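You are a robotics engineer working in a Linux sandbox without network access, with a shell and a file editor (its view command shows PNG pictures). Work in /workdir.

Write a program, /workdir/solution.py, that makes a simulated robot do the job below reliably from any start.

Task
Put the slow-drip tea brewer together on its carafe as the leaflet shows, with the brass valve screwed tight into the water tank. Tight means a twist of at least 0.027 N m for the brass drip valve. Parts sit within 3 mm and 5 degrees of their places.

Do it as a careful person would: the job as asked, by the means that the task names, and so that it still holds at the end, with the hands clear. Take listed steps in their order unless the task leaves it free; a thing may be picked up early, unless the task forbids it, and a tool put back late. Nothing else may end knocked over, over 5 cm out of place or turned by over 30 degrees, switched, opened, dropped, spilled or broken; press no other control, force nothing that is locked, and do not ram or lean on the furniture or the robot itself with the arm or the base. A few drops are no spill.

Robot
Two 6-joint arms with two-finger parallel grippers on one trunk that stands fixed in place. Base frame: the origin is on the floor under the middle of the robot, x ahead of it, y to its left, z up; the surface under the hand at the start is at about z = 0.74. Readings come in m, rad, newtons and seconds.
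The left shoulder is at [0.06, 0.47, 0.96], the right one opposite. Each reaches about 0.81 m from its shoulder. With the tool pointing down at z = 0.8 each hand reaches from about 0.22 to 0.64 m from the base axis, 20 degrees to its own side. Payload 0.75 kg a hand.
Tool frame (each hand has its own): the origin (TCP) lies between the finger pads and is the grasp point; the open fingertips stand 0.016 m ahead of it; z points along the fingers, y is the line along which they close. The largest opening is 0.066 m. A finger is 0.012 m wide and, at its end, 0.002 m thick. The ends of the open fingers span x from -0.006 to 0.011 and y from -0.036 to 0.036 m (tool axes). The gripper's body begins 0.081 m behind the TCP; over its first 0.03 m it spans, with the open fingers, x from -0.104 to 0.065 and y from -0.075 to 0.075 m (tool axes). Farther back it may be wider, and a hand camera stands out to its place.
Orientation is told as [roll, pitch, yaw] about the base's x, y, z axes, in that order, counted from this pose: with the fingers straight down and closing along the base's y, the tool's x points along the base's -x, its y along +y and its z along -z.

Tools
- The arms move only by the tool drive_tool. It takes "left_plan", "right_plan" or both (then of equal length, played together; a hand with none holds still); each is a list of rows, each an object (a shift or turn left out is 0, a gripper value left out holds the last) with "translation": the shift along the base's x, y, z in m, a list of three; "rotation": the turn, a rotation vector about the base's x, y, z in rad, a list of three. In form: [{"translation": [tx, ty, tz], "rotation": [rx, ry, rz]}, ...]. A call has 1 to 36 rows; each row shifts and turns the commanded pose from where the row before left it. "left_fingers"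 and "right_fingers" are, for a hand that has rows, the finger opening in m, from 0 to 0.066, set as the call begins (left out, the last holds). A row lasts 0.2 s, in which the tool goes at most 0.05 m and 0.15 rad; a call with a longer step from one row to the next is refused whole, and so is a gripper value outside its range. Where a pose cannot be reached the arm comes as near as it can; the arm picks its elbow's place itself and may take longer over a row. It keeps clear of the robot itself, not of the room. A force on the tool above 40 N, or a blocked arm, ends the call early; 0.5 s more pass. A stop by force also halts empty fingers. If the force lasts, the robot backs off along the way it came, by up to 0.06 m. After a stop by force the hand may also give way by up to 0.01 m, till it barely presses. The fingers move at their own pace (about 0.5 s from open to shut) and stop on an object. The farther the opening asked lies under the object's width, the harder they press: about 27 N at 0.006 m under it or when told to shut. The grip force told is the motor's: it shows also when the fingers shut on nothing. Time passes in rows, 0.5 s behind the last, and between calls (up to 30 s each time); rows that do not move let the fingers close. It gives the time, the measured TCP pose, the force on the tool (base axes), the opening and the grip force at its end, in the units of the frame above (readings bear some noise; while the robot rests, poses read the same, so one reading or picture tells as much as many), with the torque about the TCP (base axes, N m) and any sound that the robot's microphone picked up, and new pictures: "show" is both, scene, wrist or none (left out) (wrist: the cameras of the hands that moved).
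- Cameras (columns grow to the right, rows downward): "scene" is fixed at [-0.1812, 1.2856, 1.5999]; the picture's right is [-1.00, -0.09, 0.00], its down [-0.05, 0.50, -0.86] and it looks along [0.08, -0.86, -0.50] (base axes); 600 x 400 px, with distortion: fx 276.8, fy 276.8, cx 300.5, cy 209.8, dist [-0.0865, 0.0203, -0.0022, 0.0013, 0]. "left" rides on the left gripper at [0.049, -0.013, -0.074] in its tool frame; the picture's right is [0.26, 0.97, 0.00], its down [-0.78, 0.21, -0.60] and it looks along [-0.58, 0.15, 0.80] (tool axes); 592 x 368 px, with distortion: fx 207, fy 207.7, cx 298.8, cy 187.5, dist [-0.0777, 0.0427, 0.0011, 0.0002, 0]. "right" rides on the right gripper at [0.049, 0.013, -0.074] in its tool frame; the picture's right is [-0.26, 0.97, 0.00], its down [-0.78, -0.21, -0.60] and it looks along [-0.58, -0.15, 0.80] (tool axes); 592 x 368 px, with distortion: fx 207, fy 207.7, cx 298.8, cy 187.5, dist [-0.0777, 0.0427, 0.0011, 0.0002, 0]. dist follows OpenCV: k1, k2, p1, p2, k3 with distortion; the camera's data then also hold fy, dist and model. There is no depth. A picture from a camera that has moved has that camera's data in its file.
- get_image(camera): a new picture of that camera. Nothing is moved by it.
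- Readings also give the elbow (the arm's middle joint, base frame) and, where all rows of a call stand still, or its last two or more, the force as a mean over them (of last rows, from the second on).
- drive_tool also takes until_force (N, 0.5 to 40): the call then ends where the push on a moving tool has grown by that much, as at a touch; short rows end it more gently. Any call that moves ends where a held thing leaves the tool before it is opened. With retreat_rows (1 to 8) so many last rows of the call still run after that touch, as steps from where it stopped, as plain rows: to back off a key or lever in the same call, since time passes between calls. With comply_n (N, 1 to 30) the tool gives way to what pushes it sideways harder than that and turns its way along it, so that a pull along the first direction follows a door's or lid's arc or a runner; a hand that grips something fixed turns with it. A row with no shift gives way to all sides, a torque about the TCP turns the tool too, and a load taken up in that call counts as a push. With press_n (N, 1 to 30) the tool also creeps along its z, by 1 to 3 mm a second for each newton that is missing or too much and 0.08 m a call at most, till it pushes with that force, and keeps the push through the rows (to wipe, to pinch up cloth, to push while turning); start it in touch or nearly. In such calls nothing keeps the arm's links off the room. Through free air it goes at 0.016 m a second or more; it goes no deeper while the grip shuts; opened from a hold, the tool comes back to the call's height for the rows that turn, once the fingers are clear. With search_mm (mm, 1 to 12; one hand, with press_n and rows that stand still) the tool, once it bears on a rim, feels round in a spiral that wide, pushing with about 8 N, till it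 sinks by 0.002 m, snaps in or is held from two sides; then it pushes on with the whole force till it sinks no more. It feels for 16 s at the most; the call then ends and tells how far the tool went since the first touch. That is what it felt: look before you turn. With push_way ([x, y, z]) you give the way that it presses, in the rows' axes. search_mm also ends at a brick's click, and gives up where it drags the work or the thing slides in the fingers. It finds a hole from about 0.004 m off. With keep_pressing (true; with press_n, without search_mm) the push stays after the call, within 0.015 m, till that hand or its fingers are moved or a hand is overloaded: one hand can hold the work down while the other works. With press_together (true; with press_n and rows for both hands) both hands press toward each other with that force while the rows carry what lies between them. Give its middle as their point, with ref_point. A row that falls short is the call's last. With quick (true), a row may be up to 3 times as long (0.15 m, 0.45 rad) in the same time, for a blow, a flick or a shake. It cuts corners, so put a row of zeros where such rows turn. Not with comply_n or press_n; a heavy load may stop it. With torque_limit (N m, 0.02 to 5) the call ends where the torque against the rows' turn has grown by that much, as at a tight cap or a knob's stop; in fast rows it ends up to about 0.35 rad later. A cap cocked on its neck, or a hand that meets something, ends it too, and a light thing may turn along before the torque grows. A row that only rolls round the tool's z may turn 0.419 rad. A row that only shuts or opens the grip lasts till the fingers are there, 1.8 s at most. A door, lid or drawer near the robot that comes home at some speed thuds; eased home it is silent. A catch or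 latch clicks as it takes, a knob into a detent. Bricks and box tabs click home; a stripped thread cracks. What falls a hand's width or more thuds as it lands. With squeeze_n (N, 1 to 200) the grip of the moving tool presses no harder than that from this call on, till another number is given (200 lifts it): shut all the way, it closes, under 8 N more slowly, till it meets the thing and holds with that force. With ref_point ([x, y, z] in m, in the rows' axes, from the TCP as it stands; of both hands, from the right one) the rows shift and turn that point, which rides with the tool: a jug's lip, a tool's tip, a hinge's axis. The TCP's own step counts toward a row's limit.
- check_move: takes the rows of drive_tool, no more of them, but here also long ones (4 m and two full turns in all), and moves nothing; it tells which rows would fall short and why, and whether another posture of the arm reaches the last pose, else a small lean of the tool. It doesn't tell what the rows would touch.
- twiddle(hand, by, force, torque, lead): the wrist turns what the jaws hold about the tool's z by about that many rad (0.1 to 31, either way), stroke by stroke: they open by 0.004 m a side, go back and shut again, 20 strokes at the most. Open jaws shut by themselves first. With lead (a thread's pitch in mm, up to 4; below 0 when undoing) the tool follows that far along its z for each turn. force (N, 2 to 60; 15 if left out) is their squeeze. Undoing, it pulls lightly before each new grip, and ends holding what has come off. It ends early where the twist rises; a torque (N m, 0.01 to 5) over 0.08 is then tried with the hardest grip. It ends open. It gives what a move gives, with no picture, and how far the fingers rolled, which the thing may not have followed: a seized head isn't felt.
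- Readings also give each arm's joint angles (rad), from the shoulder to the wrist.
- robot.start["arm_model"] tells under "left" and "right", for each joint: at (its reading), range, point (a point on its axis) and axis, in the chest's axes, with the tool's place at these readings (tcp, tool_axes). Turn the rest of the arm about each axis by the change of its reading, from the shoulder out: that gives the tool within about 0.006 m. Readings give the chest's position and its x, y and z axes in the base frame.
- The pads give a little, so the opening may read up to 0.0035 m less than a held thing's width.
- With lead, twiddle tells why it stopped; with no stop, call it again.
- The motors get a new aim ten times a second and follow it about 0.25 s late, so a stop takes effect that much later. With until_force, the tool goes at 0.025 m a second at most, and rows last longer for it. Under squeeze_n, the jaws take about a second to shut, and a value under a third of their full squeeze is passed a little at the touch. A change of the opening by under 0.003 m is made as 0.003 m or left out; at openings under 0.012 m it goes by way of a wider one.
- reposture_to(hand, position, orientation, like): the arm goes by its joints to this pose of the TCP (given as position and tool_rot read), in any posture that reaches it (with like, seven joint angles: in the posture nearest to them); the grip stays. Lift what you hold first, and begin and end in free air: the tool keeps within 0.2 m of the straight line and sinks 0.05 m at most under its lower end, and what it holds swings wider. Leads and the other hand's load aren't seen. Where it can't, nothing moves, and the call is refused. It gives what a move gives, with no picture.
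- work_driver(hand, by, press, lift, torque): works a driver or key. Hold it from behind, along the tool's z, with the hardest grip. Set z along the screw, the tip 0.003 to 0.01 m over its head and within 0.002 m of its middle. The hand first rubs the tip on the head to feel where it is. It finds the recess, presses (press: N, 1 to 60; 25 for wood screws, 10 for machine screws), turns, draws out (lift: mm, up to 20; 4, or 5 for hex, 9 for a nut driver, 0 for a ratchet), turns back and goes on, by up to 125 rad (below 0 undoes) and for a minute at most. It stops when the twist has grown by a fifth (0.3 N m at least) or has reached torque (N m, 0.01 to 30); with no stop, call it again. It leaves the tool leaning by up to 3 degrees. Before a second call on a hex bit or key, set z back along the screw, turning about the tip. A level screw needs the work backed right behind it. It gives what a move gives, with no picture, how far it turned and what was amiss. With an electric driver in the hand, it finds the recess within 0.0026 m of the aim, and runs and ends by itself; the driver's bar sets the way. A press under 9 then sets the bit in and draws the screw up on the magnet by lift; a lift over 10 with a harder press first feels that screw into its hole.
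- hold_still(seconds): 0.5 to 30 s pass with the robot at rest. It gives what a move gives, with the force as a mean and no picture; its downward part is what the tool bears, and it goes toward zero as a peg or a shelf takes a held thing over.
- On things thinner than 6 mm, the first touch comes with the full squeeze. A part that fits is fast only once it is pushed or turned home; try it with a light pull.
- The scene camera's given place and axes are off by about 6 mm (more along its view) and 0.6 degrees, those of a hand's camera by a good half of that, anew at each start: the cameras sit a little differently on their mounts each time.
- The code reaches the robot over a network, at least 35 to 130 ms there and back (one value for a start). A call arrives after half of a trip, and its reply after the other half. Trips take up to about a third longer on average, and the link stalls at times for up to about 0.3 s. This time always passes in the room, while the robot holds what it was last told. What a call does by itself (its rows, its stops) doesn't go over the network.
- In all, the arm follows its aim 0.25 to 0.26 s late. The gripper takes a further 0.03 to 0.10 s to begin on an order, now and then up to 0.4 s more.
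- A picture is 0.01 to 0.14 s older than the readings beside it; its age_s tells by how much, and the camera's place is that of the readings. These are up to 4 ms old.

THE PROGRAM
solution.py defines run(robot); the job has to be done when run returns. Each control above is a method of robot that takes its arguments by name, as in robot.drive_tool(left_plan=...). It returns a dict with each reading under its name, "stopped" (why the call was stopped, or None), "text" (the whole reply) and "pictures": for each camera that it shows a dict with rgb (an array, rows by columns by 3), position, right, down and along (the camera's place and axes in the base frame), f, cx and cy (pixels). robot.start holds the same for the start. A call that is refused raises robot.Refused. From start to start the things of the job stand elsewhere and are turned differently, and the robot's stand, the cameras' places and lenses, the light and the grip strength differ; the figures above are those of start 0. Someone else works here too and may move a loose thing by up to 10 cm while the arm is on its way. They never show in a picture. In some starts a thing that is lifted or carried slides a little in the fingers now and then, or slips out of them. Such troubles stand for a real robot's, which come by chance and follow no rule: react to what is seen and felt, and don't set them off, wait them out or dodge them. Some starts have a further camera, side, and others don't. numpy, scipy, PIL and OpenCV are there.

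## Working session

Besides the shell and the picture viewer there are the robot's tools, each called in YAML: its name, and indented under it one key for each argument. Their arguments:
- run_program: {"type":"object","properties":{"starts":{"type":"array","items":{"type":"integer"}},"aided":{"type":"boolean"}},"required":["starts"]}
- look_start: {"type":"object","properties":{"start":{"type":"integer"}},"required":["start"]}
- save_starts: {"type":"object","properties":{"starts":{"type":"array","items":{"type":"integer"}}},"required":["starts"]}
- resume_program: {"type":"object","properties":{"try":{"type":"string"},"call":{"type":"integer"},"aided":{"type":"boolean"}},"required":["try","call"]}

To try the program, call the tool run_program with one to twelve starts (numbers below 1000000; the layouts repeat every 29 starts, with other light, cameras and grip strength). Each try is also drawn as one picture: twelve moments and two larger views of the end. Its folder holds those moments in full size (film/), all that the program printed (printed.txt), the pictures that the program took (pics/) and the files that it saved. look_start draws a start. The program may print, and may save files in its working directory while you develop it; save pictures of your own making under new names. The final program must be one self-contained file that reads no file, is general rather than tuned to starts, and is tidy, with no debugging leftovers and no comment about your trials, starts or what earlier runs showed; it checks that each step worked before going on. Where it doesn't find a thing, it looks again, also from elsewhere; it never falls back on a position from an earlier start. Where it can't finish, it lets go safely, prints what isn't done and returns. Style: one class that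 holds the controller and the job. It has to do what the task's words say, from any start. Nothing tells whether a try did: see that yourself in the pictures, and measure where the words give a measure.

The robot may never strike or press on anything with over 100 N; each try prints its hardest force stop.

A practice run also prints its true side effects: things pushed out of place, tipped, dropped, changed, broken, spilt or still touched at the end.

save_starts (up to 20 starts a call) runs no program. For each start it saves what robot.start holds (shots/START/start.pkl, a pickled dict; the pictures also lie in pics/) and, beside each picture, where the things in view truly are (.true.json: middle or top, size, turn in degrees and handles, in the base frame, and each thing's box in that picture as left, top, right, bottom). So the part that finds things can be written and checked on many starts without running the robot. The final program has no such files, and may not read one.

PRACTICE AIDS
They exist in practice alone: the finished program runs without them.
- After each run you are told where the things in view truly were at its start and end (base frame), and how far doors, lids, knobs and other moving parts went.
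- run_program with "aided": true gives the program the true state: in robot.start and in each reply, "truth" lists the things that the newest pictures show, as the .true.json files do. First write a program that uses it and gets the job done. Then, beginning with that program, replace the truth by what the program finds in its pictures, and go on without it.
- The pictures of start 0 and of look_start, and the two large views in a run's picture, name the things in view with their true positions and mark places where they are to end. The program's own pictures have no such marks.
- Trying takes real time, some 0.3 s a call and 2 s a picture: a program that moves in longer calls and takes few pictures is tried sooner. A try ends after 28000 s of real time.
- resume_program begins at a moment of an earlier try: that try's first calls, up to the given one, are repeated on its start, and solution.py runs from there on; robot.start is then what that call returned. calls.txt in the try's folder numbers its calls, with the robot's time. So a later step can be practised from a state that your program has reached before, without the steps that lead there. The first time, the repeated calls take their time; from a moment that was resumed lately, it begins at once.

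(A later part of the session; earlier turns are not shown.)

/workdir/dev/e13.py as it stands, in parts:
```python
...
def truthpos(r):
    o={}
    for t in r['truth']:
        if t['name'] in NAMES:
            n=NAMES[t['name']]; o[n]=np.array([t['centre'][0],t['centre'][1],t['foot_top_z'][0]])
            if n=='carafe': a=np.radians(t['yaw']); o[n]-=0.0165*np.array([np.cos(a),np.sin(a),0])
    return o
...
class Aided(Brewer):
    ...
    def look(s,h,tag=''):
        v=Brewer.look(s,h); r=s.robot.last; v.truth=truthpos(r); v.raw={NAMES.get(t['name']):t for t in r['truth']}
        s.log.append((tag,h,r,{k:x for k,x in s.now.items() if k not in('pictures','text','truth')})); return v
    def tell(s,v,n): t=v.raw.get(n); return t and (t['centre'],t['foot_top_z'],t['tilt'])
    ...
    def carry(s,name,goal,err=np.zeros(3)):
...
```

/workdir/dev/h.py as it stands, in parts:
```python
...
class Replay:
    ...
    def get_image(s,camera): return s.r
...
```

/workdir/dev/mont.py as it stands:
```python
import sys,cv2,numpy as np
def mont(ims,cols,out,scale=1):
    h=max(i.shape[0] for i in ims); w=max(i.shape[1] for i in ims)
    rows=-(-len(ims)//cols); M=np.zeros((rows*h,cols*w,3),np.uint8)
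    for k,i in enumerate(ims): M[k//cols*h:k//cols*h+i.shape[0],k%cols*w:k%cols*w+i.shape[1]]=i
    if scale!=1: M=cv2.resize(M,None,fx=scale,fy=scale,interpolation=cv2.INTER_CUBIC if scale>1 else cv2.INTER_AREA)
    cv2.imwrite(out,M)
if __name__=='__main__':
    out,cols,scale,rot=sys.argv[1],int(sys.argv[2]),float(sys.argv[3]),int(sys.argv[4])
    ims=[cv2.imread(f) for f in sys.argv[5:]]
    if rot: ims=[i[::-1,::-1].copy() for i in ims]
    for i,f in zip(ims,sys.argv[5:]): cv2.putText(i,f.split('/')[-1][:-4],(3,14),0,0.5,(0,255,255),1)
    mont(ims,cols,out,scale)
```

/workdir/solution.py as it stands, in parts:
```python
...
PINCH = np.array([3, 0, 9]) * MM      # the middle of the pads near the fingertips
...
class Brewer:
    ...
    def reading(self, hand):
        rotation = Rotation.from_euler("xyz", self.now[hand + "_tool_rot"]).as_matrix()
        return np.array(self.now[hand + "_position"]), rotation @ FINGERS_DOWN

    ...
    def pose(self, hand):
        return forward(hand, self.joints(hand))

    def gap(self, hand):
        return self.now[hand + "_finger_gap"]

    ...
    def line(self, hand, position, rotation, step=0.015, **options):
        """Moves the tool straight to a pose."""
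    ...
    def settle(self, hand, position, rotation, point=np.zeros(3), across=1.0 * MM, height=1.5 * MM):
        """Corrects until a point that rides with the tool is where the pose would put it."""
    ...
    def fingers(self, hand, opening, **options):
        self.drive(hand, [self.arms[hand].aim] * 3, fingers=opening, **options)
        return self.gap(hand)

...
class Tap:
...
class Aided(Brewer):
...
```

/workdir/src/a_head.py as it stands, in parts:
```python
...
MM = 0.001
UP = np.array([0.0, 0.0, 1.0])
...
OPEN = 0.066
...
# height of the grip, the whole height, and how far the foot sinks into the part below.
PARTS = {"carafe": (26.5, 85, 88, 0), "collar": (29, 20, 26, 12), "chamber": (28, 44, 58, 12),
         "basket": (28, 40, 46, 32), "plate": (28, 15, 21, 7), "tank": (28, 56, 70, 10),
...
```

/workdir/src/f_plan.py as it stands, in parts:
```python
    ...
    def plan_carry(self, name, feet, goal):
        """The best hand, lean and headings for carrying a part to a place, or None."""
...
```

```bash
cd /workdir && cat src/f_plan.py dev/e13.py dev/h.py dev/show.py
```

```text
    # ------------------------------------------------------------------ planning

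    @staticmethod
    def seat(name):
        """The height of a part's foot above the table once it is in the tower."""
        height = 0
        for below, (_, _, tall, sunk) in PARTS.items():
            if below == name:
                return (VALVE_SEAT if name == "valve" else height - sunk) * MM
            if below != "valve":
                height += tall - sunk

    @staticmethod
    def obstacles(feet, but=None):
        """The parts as upright cylinders: x, y, radius and top."""
        cylinders = [(0, 0, 0, 0)]
        for name, (x, y, z) in feet.items():
            if name != but:
                cylinders.append((x, y, PARTS[name][0] * MM, z + PARTS[name][2] * MM))
                if name == "carafe":
                    cylinders.append((x, y, CARAFE_SWEEP, z + 0.078))
                if name == "valve":
                    cylinders.append((x, y, 0.036, z + 0.011))
        return np.array(cylinders)

    @staticmethod
    def slack(q):
        """How far joint angles are from the ends of their useful range."""
        return np.minimum(q - JOINT_RANGE[0], JOINT_RANGE[1] - q).min(-1)

    def clearance(self, hand, q, cylinders, load=None):
        """The least distance of the hand, the forearm and a held part from everything else."""
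        side = np.vstack([np.array(FINGER_POINTS) * MM + [0, OPEN / 2, 0], np.array(BODY_POINTS) * MM])
        cloud = np.vstack([side, side * [1, -1, 1]])
        position, rotation = forward(hand, q)
        points = position[..., None, :] + cloud @ np.swapaxes(rotation, -1, -2)
        body = np.maximum(points[..., 0] - 0.16, points[..., 2] - 0.88).min(-1)
        table = points[..., 2:len(FINGER_POINTS), 2].min(-1) - TABLE + 0.02
        fore = (about_z(q[..., 0]) @ about_y(q[..., 1] + q[..., 2]))[..., None, :, 2]
        wrist = (position - WRIST * rotation[..., 2])[..., None, :]
        blobs = [(points, 0, 0), (wrist - np.arange(0, 0.3, 0.04)[:, None] * fore, 0.04, 0.04)]
        if load is not None:
            radius = CARAFE_SWEEP if load.name == "carafe" else PARTS[load.name][0] * MM
            blobs.append(((position + rotation @ load.foot)[..., None, :], radius, 0))
        room = np.minimum(body, table)
        for centres, wide, deep in blobs:
            apart = norm(centres[..., None, :2] - cylinders[:, :2], axis=-1) - cylinders[:, 2] - wide
            room = np.minimum(room, np.maximum(apart, centres[..., None, 2] - deep - cylinders[:, 3]).min((-1, -2)))
        return room

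    @staticmethod
    def grip_pose(name, foot, rotation):
        return foot + UP * PARTS[name][1] * MM - rotation @ PINCH, rotation

    def best_grip(self, hand, lean, name, foot, feet, rise):
        """The best way to hold a part at a place with this lean: (merit, rotation).

        The hand has to fit there, backed off along the fingers, and lifted by rise."""
        ahead = heading_to(hand, foot)
        swerves = np.arange(-2.4, 2.5, 0.3) if lean == 0 else np.arange(-0.75, 0.8, 0.15)
        rotations = np.array([attitude(ahead + swerve, lean) for swerve in swerves])
        position = self.grip_pose(name, foot, rotations)[0][:, None]
        back = -rotations[:, None, :, 2] * STANDOFF
        ways = np.concatenate([0 * back, 0.5 * back, back, 0 * back + rise * UP], 1)
        q = inverse(hand, position + ways, rotations[:, None])
        room = self.clearance(hand, q, self.obstacles(feet, name)).min(1)
        slack = self.slack(q).min(1)
        merit = np.minimum(room, 0.03) - 0.004 * abs(swerves) * (1 + 2 * (lean > 0)) - 0.012 * lean
        merit -= 0.04 * np.maximum(0.2 - slack, 0)
        merit = np.where((slack > 0) & (room > 0.006), merit + 0.03, 0)
        return merit.max(), rotations[merit.argmax()]

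    def plan_carry(self, name, feet, goal):
        """The best hand, lean and headings for carrying a part to a place, or None."""
        best = None
        for hand in HANDS:
            for lean in LEANS[:1] if name == "valve" else LEANS:
                pick = self.best_grip(hand, lean, name, feet[name], feet, 0.03)
                if pick[0] > (best.merit if best else 0):
                    rise = RISE[name] * MM if goal[2] > TABLE + 0.02 else 0.03
                    put = self.best_grip(hand, lean, name, goal, feet, rise)
                    merit = min(pick[0], put[0]) - 0.002 * lean
                    if merit > (best.merit if best else 0):
                        best = SimpleNamespace(merit=merit, hand=hand, lean=lean, pick=pick[1], put=put[1])
        return best

    def route(self, hand, position, rotation):
        """The lowest clear joint path to a pose: up, across and down."""
        load = self.arms[hand].load
        cylinders = self.obstacles(self.feet, load.name if load else None)
        ends = [self.pose(hand), (position, rotation)]

        def riser(end, height, reach):
            at, axes = end
            wrist = at + UP * max(height - at[2], 0) - WRIST * axes[:, 2] - SHOULDER[hand]
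            wrist[:2] *= min(1, np.sqrt(max(reach ** 2 - wrist[2] ** 2, 0.04)) / norm(wrist[:2]))
            top = SHOULDER[hand] + wrist + WRIST * axes[:, 2]
            t = np.linspace(0, 1, int(norm(top - at) / 0.025) + 2)[:, None]
            return inverse(hand, at + (top - at) * np.where([0, 0, 1], t, t * t), axes)

        best = None
        for cost, height, reach in sorted((h + 0.8 * (0.597 - r), h, r) for h in np.arange(0.8, 1.2, 0.03)
                                          for r in (0.597, 0.55, 0.5, 0.45)):
            up, down = (riser(end, height, reach) for end in ends)
            turns = abs(down[-1] - up[-1])
            across = np.linspace(up[-1], down[-1], int(max(turns[:3].max() / 0.06, turns.max() / 0.12)) + 2)
            path = np.vstack([up, across[1:-1], down[::-1]])
            room = self.clearance(hand, path, cylinders, load)
            tool = forward(hand, path)[0]
            room = np.minimum(room, 0.62 + 0.45 * (tool[:, 2] - TABLE) - tool[:, 0] + (tool[:, 2] > 1.04))
            way = np.r_[0, np.cumsum(norm(np.diff(tool, axis=0), axis=1) + 0.05 * abs(np.diff(path[:, 5])))]
            wanted = np.minimum(np.minimum(room[0] + 0.3 * way, room[-1] + 0.3 * (way[-1] - way)) - 0.004, 0.03)
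            spare = min((room - wanted).min(), self.slack(path[1:]).min() + 0.08)
            if best is None or spare > best[0]:
                best = spare, path
            if spare >= 0:
                break
        if best[0] < -0.015:
            raise Trouble(f"there is no clear way for the {hand} hand")
        return best[1][1:]

    def travel(self, hand, position, rotation, **options):
        return self.follow(hand, self.route(hand, position, rotation), **options)

    def tower(self, site, name):
        """The feet of the parts that stand in the tower when this one's turn comes."""
        names = list(PARTS)
        return {n: np.r_[site, TABLE + self.seat(n)] for n in names[:names.index(name)]}

    def in_the_way(self, site):
        """The loose parts that have to leave before a tower is built there, and the job's cost."""
        blockers, cost = [], 0
        for name, foot in self.feet.items():
            if name == "carafe" and norm(foot[:2] - site) < 0.001:
                continue
            feet = {**self.feet, **self.tower(site, name)}
            plan = self.plan_carry(name, feet, np.r_[site, TABLE + self.seat(name)])
            apart = norm(foot[:2] - site)
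            if name != "carafe" and apart < (0.122 if plan else 0.17):
                blockers.append(name)
            cost += 1 + 20 * (0.04 - plan.merit) if plan and name not in blockers else 2.6 + 99 * (name == "valve")
        return blockers, cost

    def choose_site(self):
        """Where the tower will stand: the left hand must get above it, upright, with the valve."""
        left = SHOULDER["left"][:2]
        sites = [left + reach * np.array([np.cos(a), np.sin(a)])
                 for reach in (0.485, 0.44) for a in np.arange(-1.1, -0.2, 0.05)]
        sites = [s for s in sites if s[0] > self.table_edge + 0.065][::1]
        if norm(self.feet["carafe"][:2] - left) < 0.49:
            sites.append(self.feet["carafe"][:2])
        return min(sites, key=lambda site: self.in_the_way(site)[1])

    def free_spot(self, name):
        """A clear place on the table that the part can be brought to and from there to the tower."""
        others = np.array([foot[:2] for n, foot in self.feet.items() if n != name])
        spots = lattice(np.arange(self.table_edge + 0.06, 0.58, 0.025), np.arange(-0.33, 0.46, 0.025))
        room = norm(spots[:, None] - others, axis=-1).min(1)
        room = np.minimum(room, norm(spots - self.feet["carafe"][:2], axis=1) - 0.03 + (name == "carafe"))
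        room = np.minimum(room, norm(spots - self.site, axis=1) - 0.06)
        price = norm(spots - self.feet[name][:2], axis=1) - 3 * np.minimum(room, 0.13)
        best = None
        for spot in [spots[i] for i in np.argsort(price) if room[i] > 0.09][:60]:
            foot = np.r_[spot, TABLE]
            onward = self.plan_carry(name, {**self.feet, **self.tower(self.site, name), name: foot},
                                     np.r_[self.site, TABLE + self.seat(name)])
            there = onward and self.plan_carry(name, self.feet, foot)
            if there:
                merit = onward.merit + min(there.merit, 0.045)
                if best is None or merit > best[0] + 0.002:
                    best = merit, foot
                if merit > 0.085:
                    break

import pickle
np.set_printoptions(suppress=True,precision=1,linewidth=200)
NAMES={'glass carafe':'carafe','black collar':'collar','short glass chamber':'chamber','steel flower basket':'basket','copper shower plate':'plate','blue-striped water tank':'tank','bamboo lid':'lid','brass drip valve':'valve','bamboo valve holder':'holder'}
def truthpos(r):
    o={}
    for t in r['truth']:
        if t['name'] in NAMES:
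            n=NAMES[t['name']]; o[n]=np.array([t['centre'][0],t['centre'][1],t['foot_top_z'][0]])
            if n=='carafe': a=np.radians(t['yaw']); o[n]-=0.0165*np.array([np.cos(a),np.sin(a),0])
    return o
class Tap:
    def __init__(s,r): s.r=r; s.start=r.start; s.Refused=r.Refused; s.n=0
    def __getattr__(s,k):
        def f(**a):
            s.n+=1; s.last=getattr(s.r,k)(**a)
            odd=[kk+': '+str(v)[:120] for kk,v in s.last.items() if 'reach' in kk or 'sound' in kk or (kk=='stopped' and v)]
            if odd: print('  call',s.n,k,odd)
            return s.last
        return f
class Aided(Brewer):
    log=[]
    def look(s,h,tag=''):
        v=Brewer.look(s,h); r=s.robot.last; v.truth=truthpos(r); v.raw={NAMES.get(t['name']):t for t in r['truth']}
        s.log.append((tag,h,r,{k:x for k,x in s.now.items() if k not in('pictures','text','truth')})); return v
    def tell(s,v,n): t=v.raw.get(n); return t and (t['centre'],t['foot_top_z'],t['tilt'])
    def survey(s):
        s.feet={n:f for n,f in truthpos(s.robot.start).items()}; V=[]
        s.swing('right',np.array([0.3,-0.55,1.08]),attitude(0))
        for h in HANDS:
            sg=1 if h=='left' else -1
            for x,y,z,t,sw in [(0.33,0.28,1.0,-0.3,0),(0.32,0.12,1.0,-0.25,0),(0.33,-0.02,0.97,0.15,0.3),(0.48,0.10,0.97,0.15,0),(0.40,0.12,0.95,0.3,-0.5),(0.52,0.28,0.99,-0.1,0),(0.45,0.3,0.97,0,1.0)]:
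                p=np.array([x,y*sg,z]); s.swing(h,p,attitude(heading_to(h,p)+sw*sg*(-1 if t==0 else 1),t)); V.append(s.look(h,'survey'))
            s.swing(h,np.array([0.3,0.55*sg,1.08]),attitude(0))
            s.fit_fingers(h,V[-7:])
        for spread in(0.1,0.02):
            S=[];places={}
            for v in V:
                s.place_view(v); s.feet.update(v.truth)
                for n,f in v.truth.items():
                    if n not in RINGS: continue
                    top=f+UP*PARTS[n][2]*MM; ray=top-v.position
                    if norm(ray)>0.45 or unit(ray)[2]>-0.3: continue
                    r=s.fit_part(v,n,f,spread)
                    if r and r.score>0.4 and r.free>0.8:
                        key=(n,)+tuple(f); places[key]=top; S.append(SimpleNamespace(hand=v.hand,q=v.q,seen=r.seen,key=key))
            s.calibrate(S,places,True)
        s.feet={n:s.feet[n] for n in PARTS}
        s.table_edge=min(min(f[0] for f in s.feet.values())-0.055,0.35)
    def park(s,h):
        s.travel(h,np.array([0.3,0.55 if h=='left' else -0.55,1.08]),attitude(0))
    def carry(s,name,goal,err=np.zeros(3)):
        p=s.plan_carry(name,s.feet,goal); h=p.hand; a=s.arms[h]; other=HANDS[h=='left']
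        if abs(s.pose(other)[0][1])<0.5: s.park(other)
        for k in range(3):
            at,R=s.grip_pose(name,s.feet[name],p.pick); s.travel(h,at-R[:,2]*STANDOFF,R); s.line(h,at-R[:,2]*STANDOFF,R)
            v=s.look(h,'pick '+name); old=s.feet[name]; s.feet.update({n:f for n,f in v.truth.items() if n in PARTS})
            if norm(old-s.feet[name])<0.003: break
            print('moved',name); p=s.plan_carry(name,s.feet,goal)
        r=name in RINGS and s.fit_part(v,name,s.feet[name],0.04); d=r.foot-s.feet[name] if r else np.zeros(3)
        at=at+np.r_[d[:2],0]*(norm(d)<0.006)
        for t in(0.6,0.3,0): s.line(h,at-R[:,2]*STANDOFF*t,R)
        s.settle(h,at,R,across=0.0012 if name!='valve' else 0.0007); v=s.look(h,'open '+name)
        if name not in v.truth or norm(v.truth[name]-s.feet[name])>0.01:
            print('moved late',name); s.line(h,at-R[:,2]*STANDOFF,R); s.line(h,at-R[:,2]*STANDOFF+0.06*UP,R); s.feet.update(truthpos(s.robot.get_image(camera='scene'))); s.feet.pop('holder',0); return s.carry(name,goal,err)
        g=s.fingers(h,0.0); v=s.look(h,'shut '+name); print(name,h,p.lean,'call',s.robot.n,'fit-truth',d*1e3,'gap',g,s.gap(h),s.now[h+'_grip_force'],s.tell(v,name))
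        a.load=SimpleNamespace(name=name,foot=(s.feet[name]-at)@R)
        s.line(h,at+0.015*UP,R); s.line(h,at+0.03*UP,R); v=s.look(h,'lift '+name); print('  lifted',s.tell(v,name),s.gap(h))
        tower=goal[2]>0.76; rise=RISE[name]*MM if tower else 0.03
        at,R=s.grip_pose(name,goal,p.put); s.travel(h,at+UP*rise,R); s.line(h,at+UP*rise,R)
        v=s.look(h,'hover '+name); P,Q=s.pose(h); t=v.raw[name]
        a.load.foot=(v.truth[name]-P)@Q; print('  hover',s.tell(v,name),s.gap(h),'in hand',a.load.foot*1e3,'nominal',(goal-at)@R*1e3)
        if tower: goal=np.r_[v.truth.get('carafe',s.feet['carafe'])[:2],goal[2]]
        at=goal+err-R@a.load.foot; sunk=(PARTS[name][3] if name!='valve' else 12)*MM
        s.line(h,at+UP*(sunk+0.009),R); s.settle(h,at+UP*(sunk+0.005),R,a.load.foot); v=s.look(h,'near '+name)
        if name=='valve': return s.valve(h,at,R)
        for z in np.linspace(sunk+0.005,0,int(sunk/0.005)+3)[1:]: s.line(h,at+UP*z,R)
        v=s.look(h,'down '+name); print('  down',s.tell(v,name),'miss',(s.pose(h)[0]-at)*1e3,s.now[h+'_ft_force'])
        s.fingers(h,OPEN); a.load=None; s.look(h,'free '+name)
        for t in(0.2,0.5,1): s.line(h,at-R[:,2]*STANDOFF*t,R)
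        v=s.look(h,'back '+name); print('  placed',s.tell(v,name),'carafe',s.tell(v,'carafe'),'goal',goal*1e3)
        s.feet.update({n:f for n,f in v.truth.items() if n in PARTS})
    def valve(s,h,at,R):
        print('valve near at call',s.robot.n); raise Trouble
    def job(s):
        s.survey(); s.site=s.choose_site(); print('site',s.site*1e3)
        for n in s.in_the_way(s.site)[0]: s.carry(n,s.free_spot(n))
        for n in PARTS:
            goal=np.r_[s.site,TABLE+s.seat(n)]
            if norm(goal-s.feet[n])<0.002: continue
            if not s.plan_carry(n,s.feet,goal): s.carry(n,s.free_spot(n))
            s.carry(n,goal)
            if n=='carafe': s.site=s.feet[n][:2]
def run(robot):
    b=Aided(Tap(robot))
    try: b.job()
    except Trouble as e: print('trouble',e)
    finally: pickle.dump((b.log,{h:np.r_[a.offsets,a.mount] for h,a in b.arms.items()},robot.start),open('log.pkl','wb'))
import sys,pickle,glob,os,time; sys.path.insert(0,'/workdir/dev')
src=''.join(open(f).read() for f in sorted(glob.glob('/workdir/src/[a-y]_*.py')))
exec(compile(src,'sol','exec'))
from mont import mont
np.set_printoptions(suppress=True,precision=1,linewidth=200)
NAMES={'glass carafe':'carafe','black collar':'collar','short glass chamber':'chamber','steel flower basket':'basket','copper shower plate':'plate','blue-striped water tank':'tank','bamboo lid':'lid','brass drip valve':'valve','bamboo valve holder':'holder'}
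def truthpos(r):
    o={}
    for t in r['truth']:
        if t['name'] in NAMES:
            n=NAMES[t['name']]; o[n]=np.array([t['centre'][0],t['centre'][1],t['foot_top_z'][0]])
            if n=='carafe': a=np.radians(t['yaw']); o[n]-=0.0165*np.array([np.cos(a),np.sin(a),0])
    return o
class Replay:
    def __init__(s,start): s.start=start
    def drive_tool(s,**k): return s.l
    def get_image(s,camera): return s.r
def load(run,tags=None):
    log,moves,start=pickle.load(open(f'/workdir/runs/{run}/log.pkl','rb')); R=Replay(start); b=Brewer(R); V=[]
    for t,c,r,l in log:
        if tags and t not in tags: continue
        R.l,R.r=l,r; v=b.look(c); v.tag=t; v.truth=truthpos(r) if 'truth' in r else {}; V.append(v)
    return b,V
def dots(im,px,col=(0,0,255),s=1):
    for p in px.reshape(-1,2): cv2.circle(im,(int(round((p[0]+.5)*s-.5)),int(round((p[1]+.5)*s-.5))),1 if s>1 else 0,col,-1)
RUNS11=['011_start%d'%i for i in(1,2,5,6,7,8,10,13,15,16,19,24)]
def aided_cal(b,V,fixed=True):
    for h in HANDS: b.fit_fingers(h,[v for v in V if v.hand==h and v.gap>0.064][:8])
    for spread in(0.1,0.02):
        S=[];places={}
        for v in V:
            b.place_view(v)
            for n,f in v.truth.items():
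                if n not in RINGS: continue
                top=f+UP*PARTS[n][2]*MM; ray=top-v.position
                if norm(ray)>0.45 or unit(ray)[2]>-0.3: continue
                r=b.fit_part(v,n,f,spread)
                if r and r.score>0.4 and r.free>0.8:
                    key=(n,)+tuple(f); places[key]=top; S.append(SimpleNamespace(hand=v.hand,q=v.q,seen=r.seen,key=key))
        p0=dict(places); m=b.calibrate(S,places,fixed)
    for v in V: b.place_view(v)
    return S,p0,places,m
import sys,pickle,cv2,numpy as np,re
from mont import mont
log=pickle.load(open(f'/workdir/runs/{sys.argv[1]}/log.pkl','rb'))[0]; ims=[]
for k,(t,h,r,l) in enumerate(log):
    if re.search(sys.argv[2],f'{t} #{k};'):
        im=r['pictures'][h]['rgb'][::-1,::-1,::-1][60:,130:462].astype(np.float32); im=cv2.resize((255*(im/255)**0.75).astype(np.uint8),None,fx=1.4,fy=1.4,interpolation=cv2.INTER_CUBIC)
        cv2.putText(im,f'{k} {t} {h[0]}',(3,14),0,0.5,(0,255,255),1); ims.append(im)
mont(ims,4,'/workdir/pics/m.png',float(sys.argv[3]) if len(sys.argv)>3 else 1)
```

```bash
cd /workdir && sed -i 's/"collar": (29, 20, 26, 12)/"collar": (29, 20, 26, 10)/' src/a_head.py && python - <<'E'
s=open('dev/e13.py').read()
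s=s.replace("""        s.line(h,at+0.015*UP,R); s.line(h,at+0.03*UP,R); v=s.look(h,'lift '+name); print('  lifted',s.tell(v,name),s.gap(h))
""","""        ok=s.line(h,at+0.015*UP,R) and s.line(h,at+0.03*UP,R); v=s.look(h,'lift '+name); print('  lifted',s.tell(v,name),s.gap(h))
        if not ok or s.gap(h)<g-0.005:
            print('SLIP',name); s.fingers(h,OPEN); a.load=None; s.line(h,at+0.06*UP-R[:,2]*0.02,R); s.feet.update(truthpos(s.robot.get_image(camera='scene'))); s.feet.pop('holder',0); return s.carry(name,goal,err)
""")
s=s.replace("""        print('valve near at call',s.robot.n); raise Trouble
""","""        print('valve near at call',s.robot.n); pickle.dump((s.arms,s.feet,s.site,h,at,R),open('state.pkl','wb'))
        for z in (14,12,10,8):
            s.line(h,at+UP*z*MM,R); v=s.look(h,'in valve'); print('  z',z,(s.pose(h)[0]-at)*1e3,s.now[h+'_ft_force'],s.tell(v,'valve'))
        for k in range(3):
            s.now=s.robot.twiddle(hand=h,by=12,lead=1.0,torque=0.05,force=15); print(s.now['text'][:900]); s.arms[h].aim=s.reading(h)
            v=s.look(h,'tw valve'); print(v.raw.get('valve'),v.raw.get('tank'))
        raise Trouble
""")
open('dev/e14.py','w').write(s)
E
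cat src/[a-y]_*.py dev/e14.py > solution.py
```

```text
(no output)
```

run_program:
  starts: [1]
  aided: true

```text
start 1: the program ran to its end; ended at 449 s after 395 calls; force stops 0; side effects: db valve on the floor; picture: runs/018_start1/film.png
truly, at the start (base frame, m): glass carafe middle [0.467, 0.003, 0.784], turned -154.0 degrees; black collar middle [0.329, 0.117, 0.753], turned 15.0 degrees; short glass chamber middle [0.554, -0.357, 0.769], turned -103.0 degrees; steel flower basket middle [0.326, -0.142, 0.763], turned 138.0 degrees; copper shower plate middle [0.458, -0.24, 0.75], turned 141.0 degrees; blue-striped water tank middle [0.587, -0.19, 0.775], turned 87.0 degrees; bamboo lid middle [0.547, 0.181, 0.749], turned -65.0 degrees; brass drip valve middle [0.387, 0.248, 0.803], turned -110.0 degrees; bamboo valve holder middle [0.387, 0.248, 0.751], turned -110.0 degrees; leaflet middle [0.768, 0.006, 0.873], turned -92.0 degrees
truly, at the end (base frame, m): glass carafe middle [0.325, 0.074, 0.784], turned -170.0 degrees; black collar middle [0.341, 0.076, 0.831], turned 14.0 degrees; short glass chamber middle [0.34, 0.075, 0.861], turned -52.0 degrees; steel flower basket middle [0.341, 0.075, 0.881], turned 151.0 degrees; copper shower plate middle [0.342, 0.075, 0.907], turned -117.0 degrees; blue-striped water tank middle [0.332, 0.07, 0.944], turned 123.0 degrees; bamboo lid middle [0.547, 0.181, 0.749], turned -65.0 degrees; bamboo valve holder middle [0.387, 0.248, 0.751], turned -110.0 degrees
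 'tilt': 55, 'foot_top_z': [0.896, 0.992]}
  call 390 twiddle ['stopped: the jaws are shut, and hold nothing']
time: 445.1
left_position: [0.3432, 0.069, 1.0111]
left_tool_rot: [-0.022, 0.026, 2.278]
left_ft_force: [-4.0, 4.5, -2.8]
left_mean force: [-3.73, 5.4, -3.29]
left_moment: [-0.19, -0.22, 0.0]
left_finger_gap: 0.0
left_grip_force: 15.9
left_joint angles: [0.967, 0.457, 0.0, 1.087, -0.024, 1.573, -3.04]
left_elbow: [0.166, 0.317, 1.203]
right_position: [0.2906, -0.5463, 1.0914]
right_tool_rot: [0.045, -0.016, -0.052]
right_ft_force: [3.3, 0.3, 2.6]
right_mean force: [2.56, -0.37, 2.67]
right_moment: [-0.01, 0.23, -0.04]
right_finger_gap: 0.066
right_grip_force: 0.1
right_joint angles: [-0.358, -0.38, 0.0, 1.85, 0.047, 1.67, -0.302]
right_elbow: [0.008, -0.45, 1.261]
chest position: [-0.0, -0.0, 0.9601]
chest axes: [[1.0, 0.0, 0.0], [0.0, 1.0, 0.0], [0.0, 0.0, 1.0]]
fingers rolled: 0.0
strokes: 0
stopped: the jaws are shut, and hold nothing
{'name': 'brass drip valve', 'centre': [0.342, -0.01, 0.008], 'size': [0.016, 0.016, 0.104], 'yaw': 101.0, 'tilt': 90, 'foot_top_z': [-0.003, 0.019]} {'name': 'blue-striped water tank', 'centre': [0.332, 0.07, 0.944], 'size': [0.056, 0.056, 0.07], 'yaw': 123.0, 'tilt': 55, 'foot_top_z': [0.896, 0.992]}
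  call 393 twiddle ['stopped: the jaws are shut, and hold nothing']
time: 448.2
left_position: [0.3432, 0.0689, 1.0113]
left_tool_rot: [-0.023, 0.028, 2.278]
left_ft_force: [-2.2, 3.2, -2.1]
left_mean force: [-2.86, 3.94, -2.33]
left_moment: [-0.15, -0.18, 0.02]
left_finger_gap: 0.0
left_grip_force: 15.9
left_joint angles: [0.967, 0.457, 0.0, 1.086, -0.024, 1.573, -3.04]
left_elbow: [0.166, 0.317, 1.203]
right_position: [0.2906, -0.5464, 1.0913]
right_tool_rot: [0.045, -0.016, -0.052]
right_ft_force: [2.5, 0.1, 1.9]
right_mean force: [2.11, -0.09, 1.64]
right_moment: [0.03, 0.18, -0.04]
right_finger_gap: 0.066
right_grip_force: 0.1
right_joint angles: [-0.36, -0.38, 0.0, 1.852, 0.047, 1.67, -0.302]
right_elbow: [0.007, -0.4499, 1.261]
chest position: [-0.0, -0.0, 0.9601]
chest axes: [[1.0, 0.0, 0.0], [0.0, 1.0, 0.0], [0.0, 0.0, 1.0]]
fingers rolled: 0.0
strokes: 0
stopped: the jaws are shut, and hold nothing
{'name': 'brass drip valve', 'centre': [0.342, -0.01, 0.008], 'size': [0.016, 0.016, 0.104], 'yaw': 101.0, 'tilt': 90, 'foot_top_z': [-0.003, 0.019]} {'name': 'blue-striped water tank', 'centre': [0.332, 0.07, 0.944], 'size': [0.056, 0.056, 0.07], 'yaw': 123.0, 'tilt': 55, 'foot_top_z': [0.896, 0.992]}
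trouble
```

```bash
cd /workdir && grep -v '^left_\|^right_\|^chest' runs/018_start1/printed.txt | cut -c1-260 | head -70; cd dev; python show.py 018_start1 'valve' 0.8
```

```text
site [342.1  75.5]
collar left 0 call 61 fit-truth [-1.6  0.4 -1.5] gap 0.0568 0.0568 27.0 ([0.331, 0.117, 0.754], [0.741, 0.767], 0)
  lifted ([0.33, 0.118, 0.783], [0.77, 0.796], 0) 0.0568
  hover ([0.333, 0.368, 0.78], [0.767, 0.793], 0) 0.0568 in hand [ 0.2  1.1 31.1] nominal [ 3.  0. 29.]
  down ([0.331, 0.369, 0.753], [0.74, 0.766], 0) miss [ 0.  -0.5 -0.4] [-9.5, 3.8, 7.9]
  placed ([0.331, 0.369, 0.753], [0.74, 0.766], 0) carafe ([0.467, 0.003, 0.784], [0.74, 0.828], 0) goal [331. 370. 740.]
moved carafe
carafe left 0.3 call 104 fit-truth [-2.3  1.1  2.3] gap 0.0548 0.0548 27.2 ([0.534, 0.063, 0.784], [0.74, 0.828], 0)
  lifted ([0.53, 0.066, 0.81], [0.766, 0.854], 0) 0.0548
  hover ([0.325, 0.075, 0.811], [0.766, 0.855], 0) 0.0548 in hand [27.8  2.5 91.5] nominal [28.1  0.  90.2]
  down ([0.325, 0.073, 0.784], [0.74, 0.828], 0) miss [-0.6  0.1 -0.3] [4.8, -4.8, 8.4]
  placed ([0.325, 0.073, 0.784], [0.74, 0.828], 0) carafe ([0.325, 0.073, 0.784], [0.74, 0.828], 0) goal [342.1  75.5 740. ]
collar left 0 call 146 fit-truth [-3.8  1.1  0.5] gap 0.0568 0.0568 26.8 ([0.331, 0.37, 0.753], [0.74, 0.766], 0)
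  lifted ([0.334, 0.369, 0.785], [0.771, 0.798], 1) 0.0568
  hover ([0.344, 0.077, 0.859], [0.845, 0.872], 1) 0.0568 in hand [ 0.2  2.3 27.6] nominal [ 3. -0. 29.]
  down ([0.34, 0.077, 0.831], [0.818, 0.845], 0) miss [-0.7  1.3 -0.6] [2.7, -4.6, 5.4]
  placed ([0.34, 0.077, 0.831], [0.818, 0.844], 0) carafe ([0.325, 0.074, 0.784], [0.74, 0.828], 0) goal [341.3  75.6 818. ]
chamber right 0.3 call 189 fit-truth [ 3.9  1.8 -0.1] gap 0.0554 0.0554 27.2 ([0.554, -0.355, 0.769], [0.74, 0.798], 0)
  lifted ([0.551, -0.358, 0.798], [0.768, 0.827], 1) 0.0554
  hover ([0.34, 0.074, 0.884], [0.855, 0.914], 1) 0.0554 in hand [16.3  1.4 49.9] nominal [16. -0. 51.]
  down ([0.341, 0.077, 0.861], [0.832, 0.89], 0) miss [ 0.4  0.5 -0.4] [8.0, 13.8, 11.5]
  placed ([0.341, 0.077, 0.861], [0.832, 0.89], 0) carafe ([0.325, 0.074, 0.784], [0.74, 0.828], 0) goal [341.2  76.9 832. ]
basket right 0.3 call 237 fit-truth [ 3.  -0.5 -1.4] gap 0.0548 0.0548 27.1 ([0.326, -0.141, 0.764], [0.741, 0.787], 0)
  lifted ([0.325, -0.14, 0.792], [0.768, 0.815], 1) 0.0548
  hover ([0.343, 0.075, 0.927], [0.904, 0.95], 0) 0.0548 in hand [15.2  1.1 48.6] nominal [14.8 -0.  47.2]
  down ([0.34, 0.077, 0.881], [0.858, 0.905], 0) miss [ 0.  -0.1  0.5] [-4.1, -6.2, 4.0]
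  placed ([0.34, 0.077, 0.881], [0.858, 0.904], 0) carafe ([0.325, 0.074, 0.784], [0.74, 0.828], 0) goal [341.2  76.9 858. ]
plate right 0.42 call 279 fit-truth [ 7.1 -0.1 -1.9] gap 0.0548 0.0548 27.0 ([0.459, -0.239, 0.751], [0.74, 0.762], 0)
  lifted ([0.458, -0.236, 0.783], [0.773, 0.794], 1) 0.0548
  hover ([0.342, 0.079, 0.929], [0.919, 0.94], 0) 0.0548 in hand [ 4.1  0.2 22.9] nominal [ 9.1  0.  22.7]
  down ([0.339, 0.077, 0.908], [0.897, 0.919], 0) miss [-1.6  0.4  0.5] [13.4, 19.4, 0.8]
  placed ([0.339, 0.077, 0.907], [0.897, 0.918], 0) carafe ([0.325, 0.074, 0.784], [0.74, 0.828], 0) goal [341.2  76.9 897. ]
tank right 0.42 call 318 fit-truth [2.8 1.7 1.3] gap 0.0552 0.0552 27.1 ([0.585, -0.188, 0.775], [0.74, 0.81], 0)
  lifted ([0.585, -0.189, 0.807], [0.772, 0.842], 0) 0.0552
  hover ([0.342, 0.076, 0.976], [0.94, 1.011], 1) 0.0552 in hand [24.   1.  57.4] nominal [25.8  0.  60.1]
  down ([0.341, 0.079, 0.943], [0.908, 0.979], 1) miss [-0.1  1.3 -0.4] [5.0, 11.5, 10.2]
  placed ([0.34, 0.079, 0.943], [0.908, 0.978], 0) carafe ([0.325, 0.074, 0.784], [0.74, 0.828], 0) goal [341.2  76.9 908. ]
valve left 0 call 357 fit-truth [0. 0. 0.] gap 0.0144 0.0144 27.1 ([0.388, 0.248, 0.803], [0.751, 0.855], 0)
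  lifted ([0.389, 0.248, 0.837], [0.785, 0.889], 1) 0.0144
  hover ([0.344, 0.079, 1.046], [0.994, 1.098], 0) 0.0144 in hand [ 4.4  3.2 98.7] nominal [  3.  -0. 102.]
valve near at call 374
  z 14 [ 0.6 -0.  14.2] [13.8, -19.7, 6.5] ([0.341, 0.077, 0.976], [0.924, 1.028], 1)
  z 12 [-0.2  0.2 12. ] [14.4, -19.4, 5.7] ([0.341, 0.077, 0.974], [0.922, 1.026], 1)
  z 10 [-0.8 -0.3  7.2] [2.9, -2.0, 6.7] ([0.34, 0.076, 0.97], [0.918, 1.022], 1)
  z 8 [-1.1 -0.1  8.7] [14.0, -20.2, 5.8] ([0.34, 0.077, 0.971], [0.919, 1.023], 0)
  call 387 twiddle ['stopped: the grip shut on nothing']
time: 441.9
heard: thud
fingers rolled: 2.618
strokes: 2
stopped: the grip shut on nothing
{'name': 'brass drip valve', 'centre': [0.342, -0.01, 0.008], 'size': [0.016, 0.016, 0.104], 'yaw': 101.0, 'tilt': 90, 'foot_top_z': [-0.003, 0.019]} {'name': 'blue-striped water tank', 'centre': [0.332, 0.07, 0.944], 'size': [0.056, 0.056, 0.07], 'yaw': 123.0
  call 390 twiddle ['stopped: the jaws are shut, and hold nothing']
time: 445.1
fingers rolled: 0.0
strokes: 0
stopped: the jaws are shut, and hold nothing
{'name': 'brass drip valve', 'centre': [0.342, -0.01, 0.008], 'size': [0.016, 0.016, 0.104], 'yaw': 101.0, 'tilt': 90, 'foot_top_z': [-0.003, 0.019]} {'name': 'blue-striped water tank', 'centre': [0.332, 0.07, 0.944], 'size': [0.056, 0.056, 0.07], 'yaw': 123.0
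  call 393 twiddle ['stopped: the jaws are shut, and hold nothing']
time: 448.2
fingers rolled: 0.0
strokes: 0
stopped: the jaws are shut, and hold nothing
{'name': 'brass drip valve', 'centre': [0.342, -0.01, 0.008], 'size': [0.016, 0.016, 0.104], 'yaw': 101.0, 'tilt': 90, 'foot_top_z': [-0.003, 0.019]} {'name': 'blue-striped water tank', 'centre': [0.332, 0.07, 0.944], 'size': [0.056, 0.056, 0.07], 'yaw': 123.0
trouble 
```

View /workdir/pics/m.png

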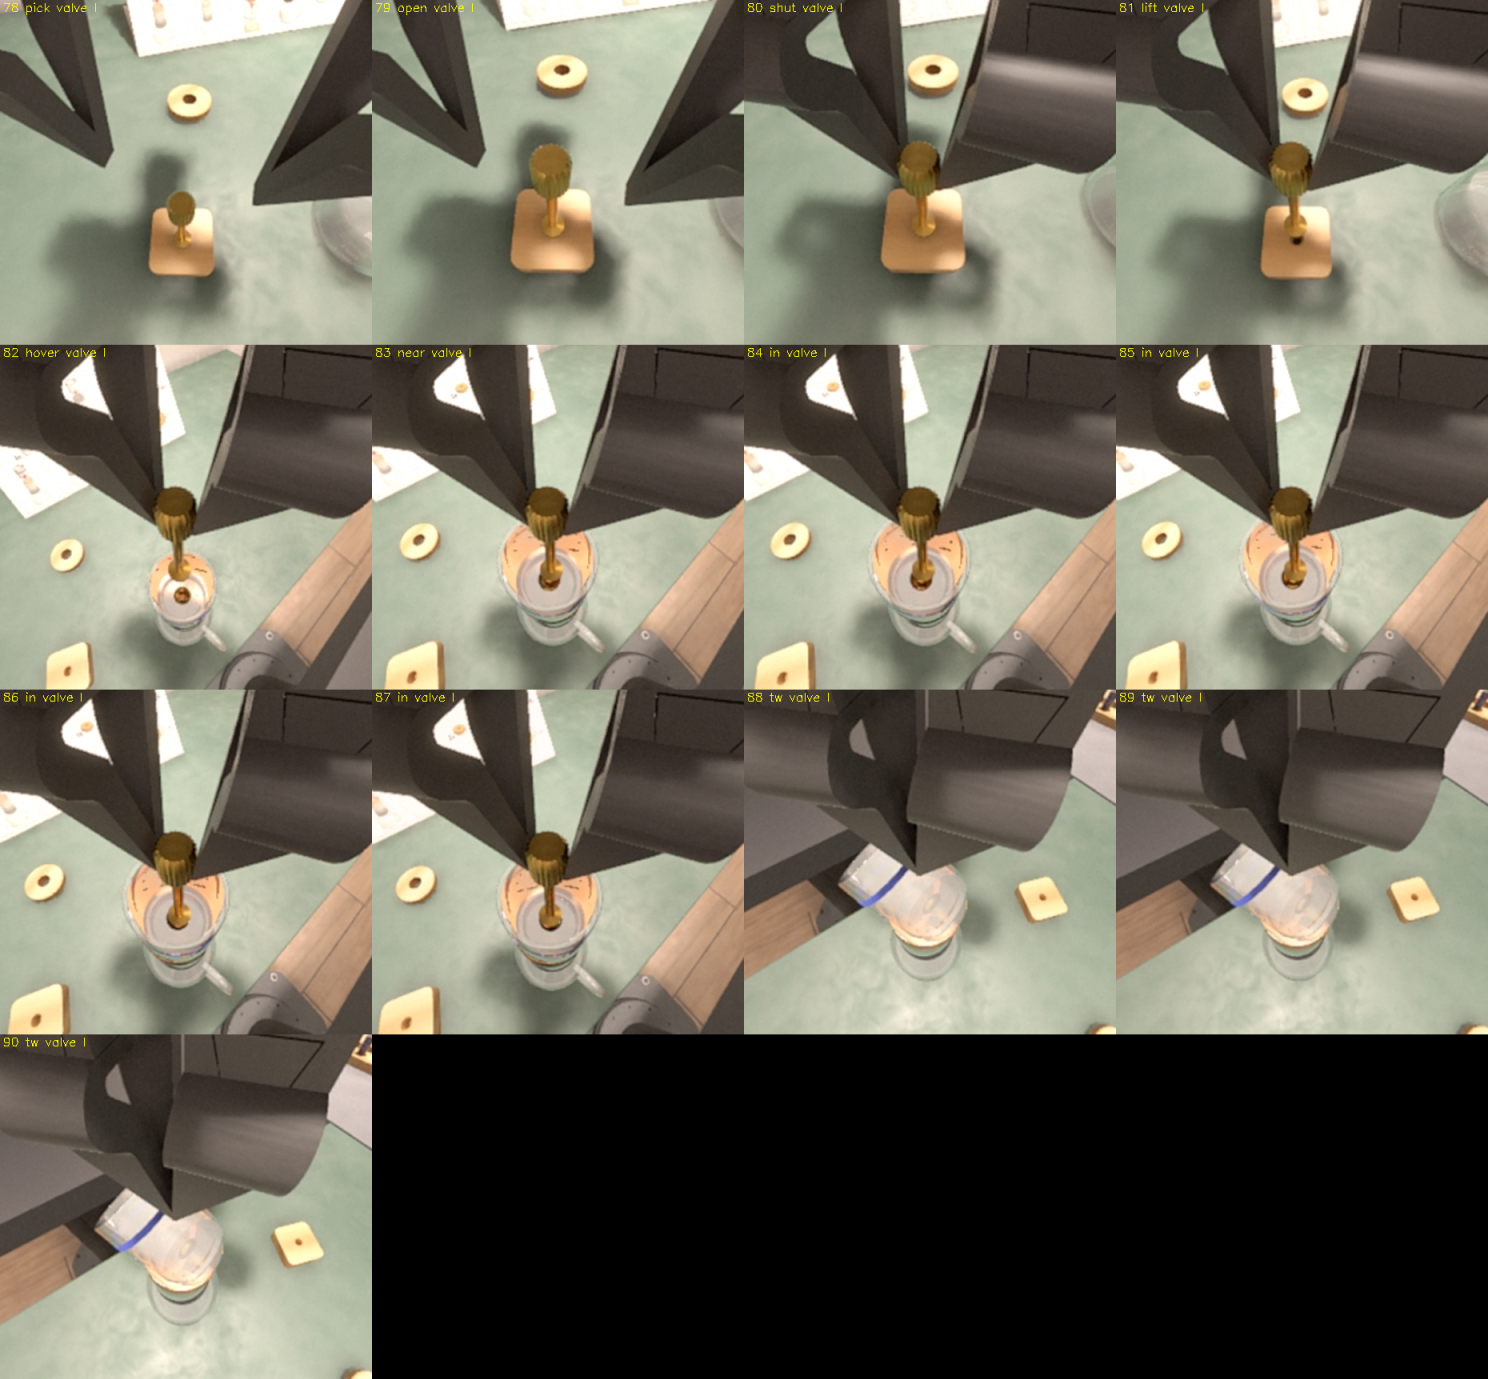

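```bash
cd /workdir && ls runs/018_start1 && cat > dev/mkres.py <<'E'
import sys,base64
run,exp=sys.argv[1:3]
import glob
s=''.join(open(f).read() for f in sorted(glob.glob('src/[a-y]_*.py')))
e=open('dev/e14.py').read(); e=e[:e.index('def run(robot)')]
st=base64.b64encode(open(f'runs/{run}/state.pkl','rb').read()).decode()
open('solution.py','w').write(s+e+f"\nimport base64\nSTATE={st!r}\n"+"""
def brief(r,h): return {k:r[k] for k in r if k not in('pictures','text','truth') and not k.startswith(('left_','right_','chest'))},r[h+'_position'],r[h+'_ft_force'],r[h+'_moment'],r[h+'_finger_gap']
def run(robot):
    s=Aided(Tap(robot)); s.arms,s.feet,s.site,h,at,R=pickle.loads(base64.b64decode(STATE))
    try: exp(s,h,at,R)
    finally: pickle.dump((s.log,{},robot.start),open('log.pkl','wb'))
"""+open(exp).read())
E
cat > dev/x1.py <<'E'
def exp(s,h,at,R):
    at=at+[-0.001,0.002,0]
    s.settle(h,at+UP*0.017,R,across=0.0005)
    for z in (15,13,11,9,7,5,3,1):
        s.line(h,at+UP*z*MM,R); v=s.look(h,'in valve'); print('  z',z,s.robot.n,(s.pose(h)[0]-at)*1e3,s.now[h+'_ft_force'],s.tell(v,'valve'),s.tell(v,'tank'))
E
python dev/mkres.py 018_start1 dev/x1.py
```

```text
calls.txt
film
film.png
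log.pkl
pics
printed.txt
solution.py
state.pkl
```

resume_program:
  try: "018_start1"
  call: 374
  aided: true

```text
start 1: the program ran to its end; ended at 432 s after 25 calls; force stops 0; side effects: db valve is still touched; picture: runs/019_start1/film.png
truly, at the start (base frame, m): glass carafe middle [0.467, 0.003, 0.784], turned -154.0 degrees; black collar middle [0.329, 0.117, 0.753], turned 15.0 degrees; short glass chamber middle [0.554, -0.357, 0.769], turned -103.0 degrees; steel flower basket middle [0.326, -0.142, 0.763], turned 138.0 degrees; copper shower plate middle [0.458, -0.24, 0.75], turned 141.0 degrees; blue-striped water tank middle [0.587, -0.19, 0.775], turned 87.0 degrees; bamboo lid middle [0.547, 0.181, 0.749], turned -65.0 degrees; brass drip valve middle [0.387, 0.248, 0.803], turned -110.0 degrees; bamboo valve holder middle [0.387, 0.248, 0.751], turned -110.0 degrees; leaflet middle [0.768, 0.006, 0.873], turned -92.0 degrees
truly, at the end (base frame, m): glass carafe middle [0.325, 0.074, 0.784], turned -170.0 degrees; black collar middle [0.341, 0.076, 0.831], turned 13.0 degrees; short glass chamber middle [0.34, 0.077, 0.861], turned -53.0 degrees; steel flower basket middle [0.341, 0.076, 0.881], turned 150.0 degrees; copper shower plate middle [0.341, 0.076, 0.907], turned -116.0 degrees; blue-striped water tank middle [0.342, 0.076, 0.943], turned 122.0 degrees; bamboo lid middle [0.547, 0.181, 0.749], turned -65.0 degrees; brass drip valve middle [0.342, 0.076, 0.966], turned -130.0 degrees; bamboo valve holder middle [0.387, 0.248, 0.751], turned -110.0 degrees
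  z 15 4 [ 0.   0.5 15.2] [13.4, -20.5, 5.6] ([0.34, 0.079, 0.978], [0.926, 1.03], 1) ([0.34, 0.079, 0.943], [0.908, 0.978], 0)
  z 13 7 [0.4 0.8 9.3] [-1.5, 0.7, 3.4] ([0.34, 0.08, 0.972], [0.92, 1.024], 1) ([0.34, 0.079, 0.943], [0.908, 0.978], 0)
  z 11 10 [0.5 0.8 8.7] [3.9, -5.6, -4.8] ([0.34, 0.08, 0.971], [0.919, 1.023], 1) ([0.34, 0.079, 0.943], [0.908, 0.978], 0)
  z 9 13 [-0.1  0.6 11.2] [15.1, -19.5, 6.6] ([0.34, 0.079, 0.974], [0.921, 1.026], 0) ([0.34, 0.079, 0.943], [0.908, 0.978], 0)
  z 7 16 [-0.3  0.6  4.2] [4.3, -3.0, 7.7] ([0.34, 0.079, 0.966], [0.914, 1.019], 0) ([0.34, 0.079, 0.943], [0.908, 0.978], 0)
  z 5 19 [-0.5 -1.5  5.5] [-10.8, 15.1, -7.3] ([0.34, 0.077, 0.968], [0.916, 1.02], 0) ([0.34, 0.077, 0.944], [0.909, 0.98], 0)
  z 3 22 [-0.7  0.6  4.5] [12.1, -16.9, 2.5] ([0.34, 0.079, 0.967], [0.915, 1.019], 1) ([0.34, 0.079, 0.943], [0.908, 0.979], 1)
  z 1 25 [ 1.8 -2.5  4.3] [-12.8, 16.6, -6.1] ([0.342, 0.076, 0.966], [0.914, 1.018], 0) ([0.342, 0.076, 0.943], [0.908, 0.978], 0)
```

```bash
cd /workdir && python - <<'E'
s=open('dev/e14.py').read()
s=s.replace("""        p=s.plan_carry(name,s.feet,goal); h=p.hand; a=s.arms[h]; other""","""        if name=='valve' and not hasattr(s,'go'):
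            print('valve pick at call',s.robot.n); pickle.dump((s.arms,s.feet,s.site,0,goal,0),open('state.pkl','wb')); raise Trouble
        p=s.plan_carry(name,s.feet,goal); h=p.hand; a=s.arms[h]; other""")
s=s.replace("v.truth.get('carafe',s.feet['carafe'])[:2]","v.truth.get('tank' if name=='valve' else 'carafe',s.feet['carafe'])[:2]")
open('dev/e14.py','w').write(s)
s=open('src/f_plan.py').read()
s=s.replace("rotation @ PINCH, rotation","rotation @ (PINCH * [name != 'valve', 1, 1]), rotation")
open('src/f_plan.py','w').write(s)
E
cat src/[a-y]_*.py dev/e14.py > solution.py
```

```text
(no output)
```

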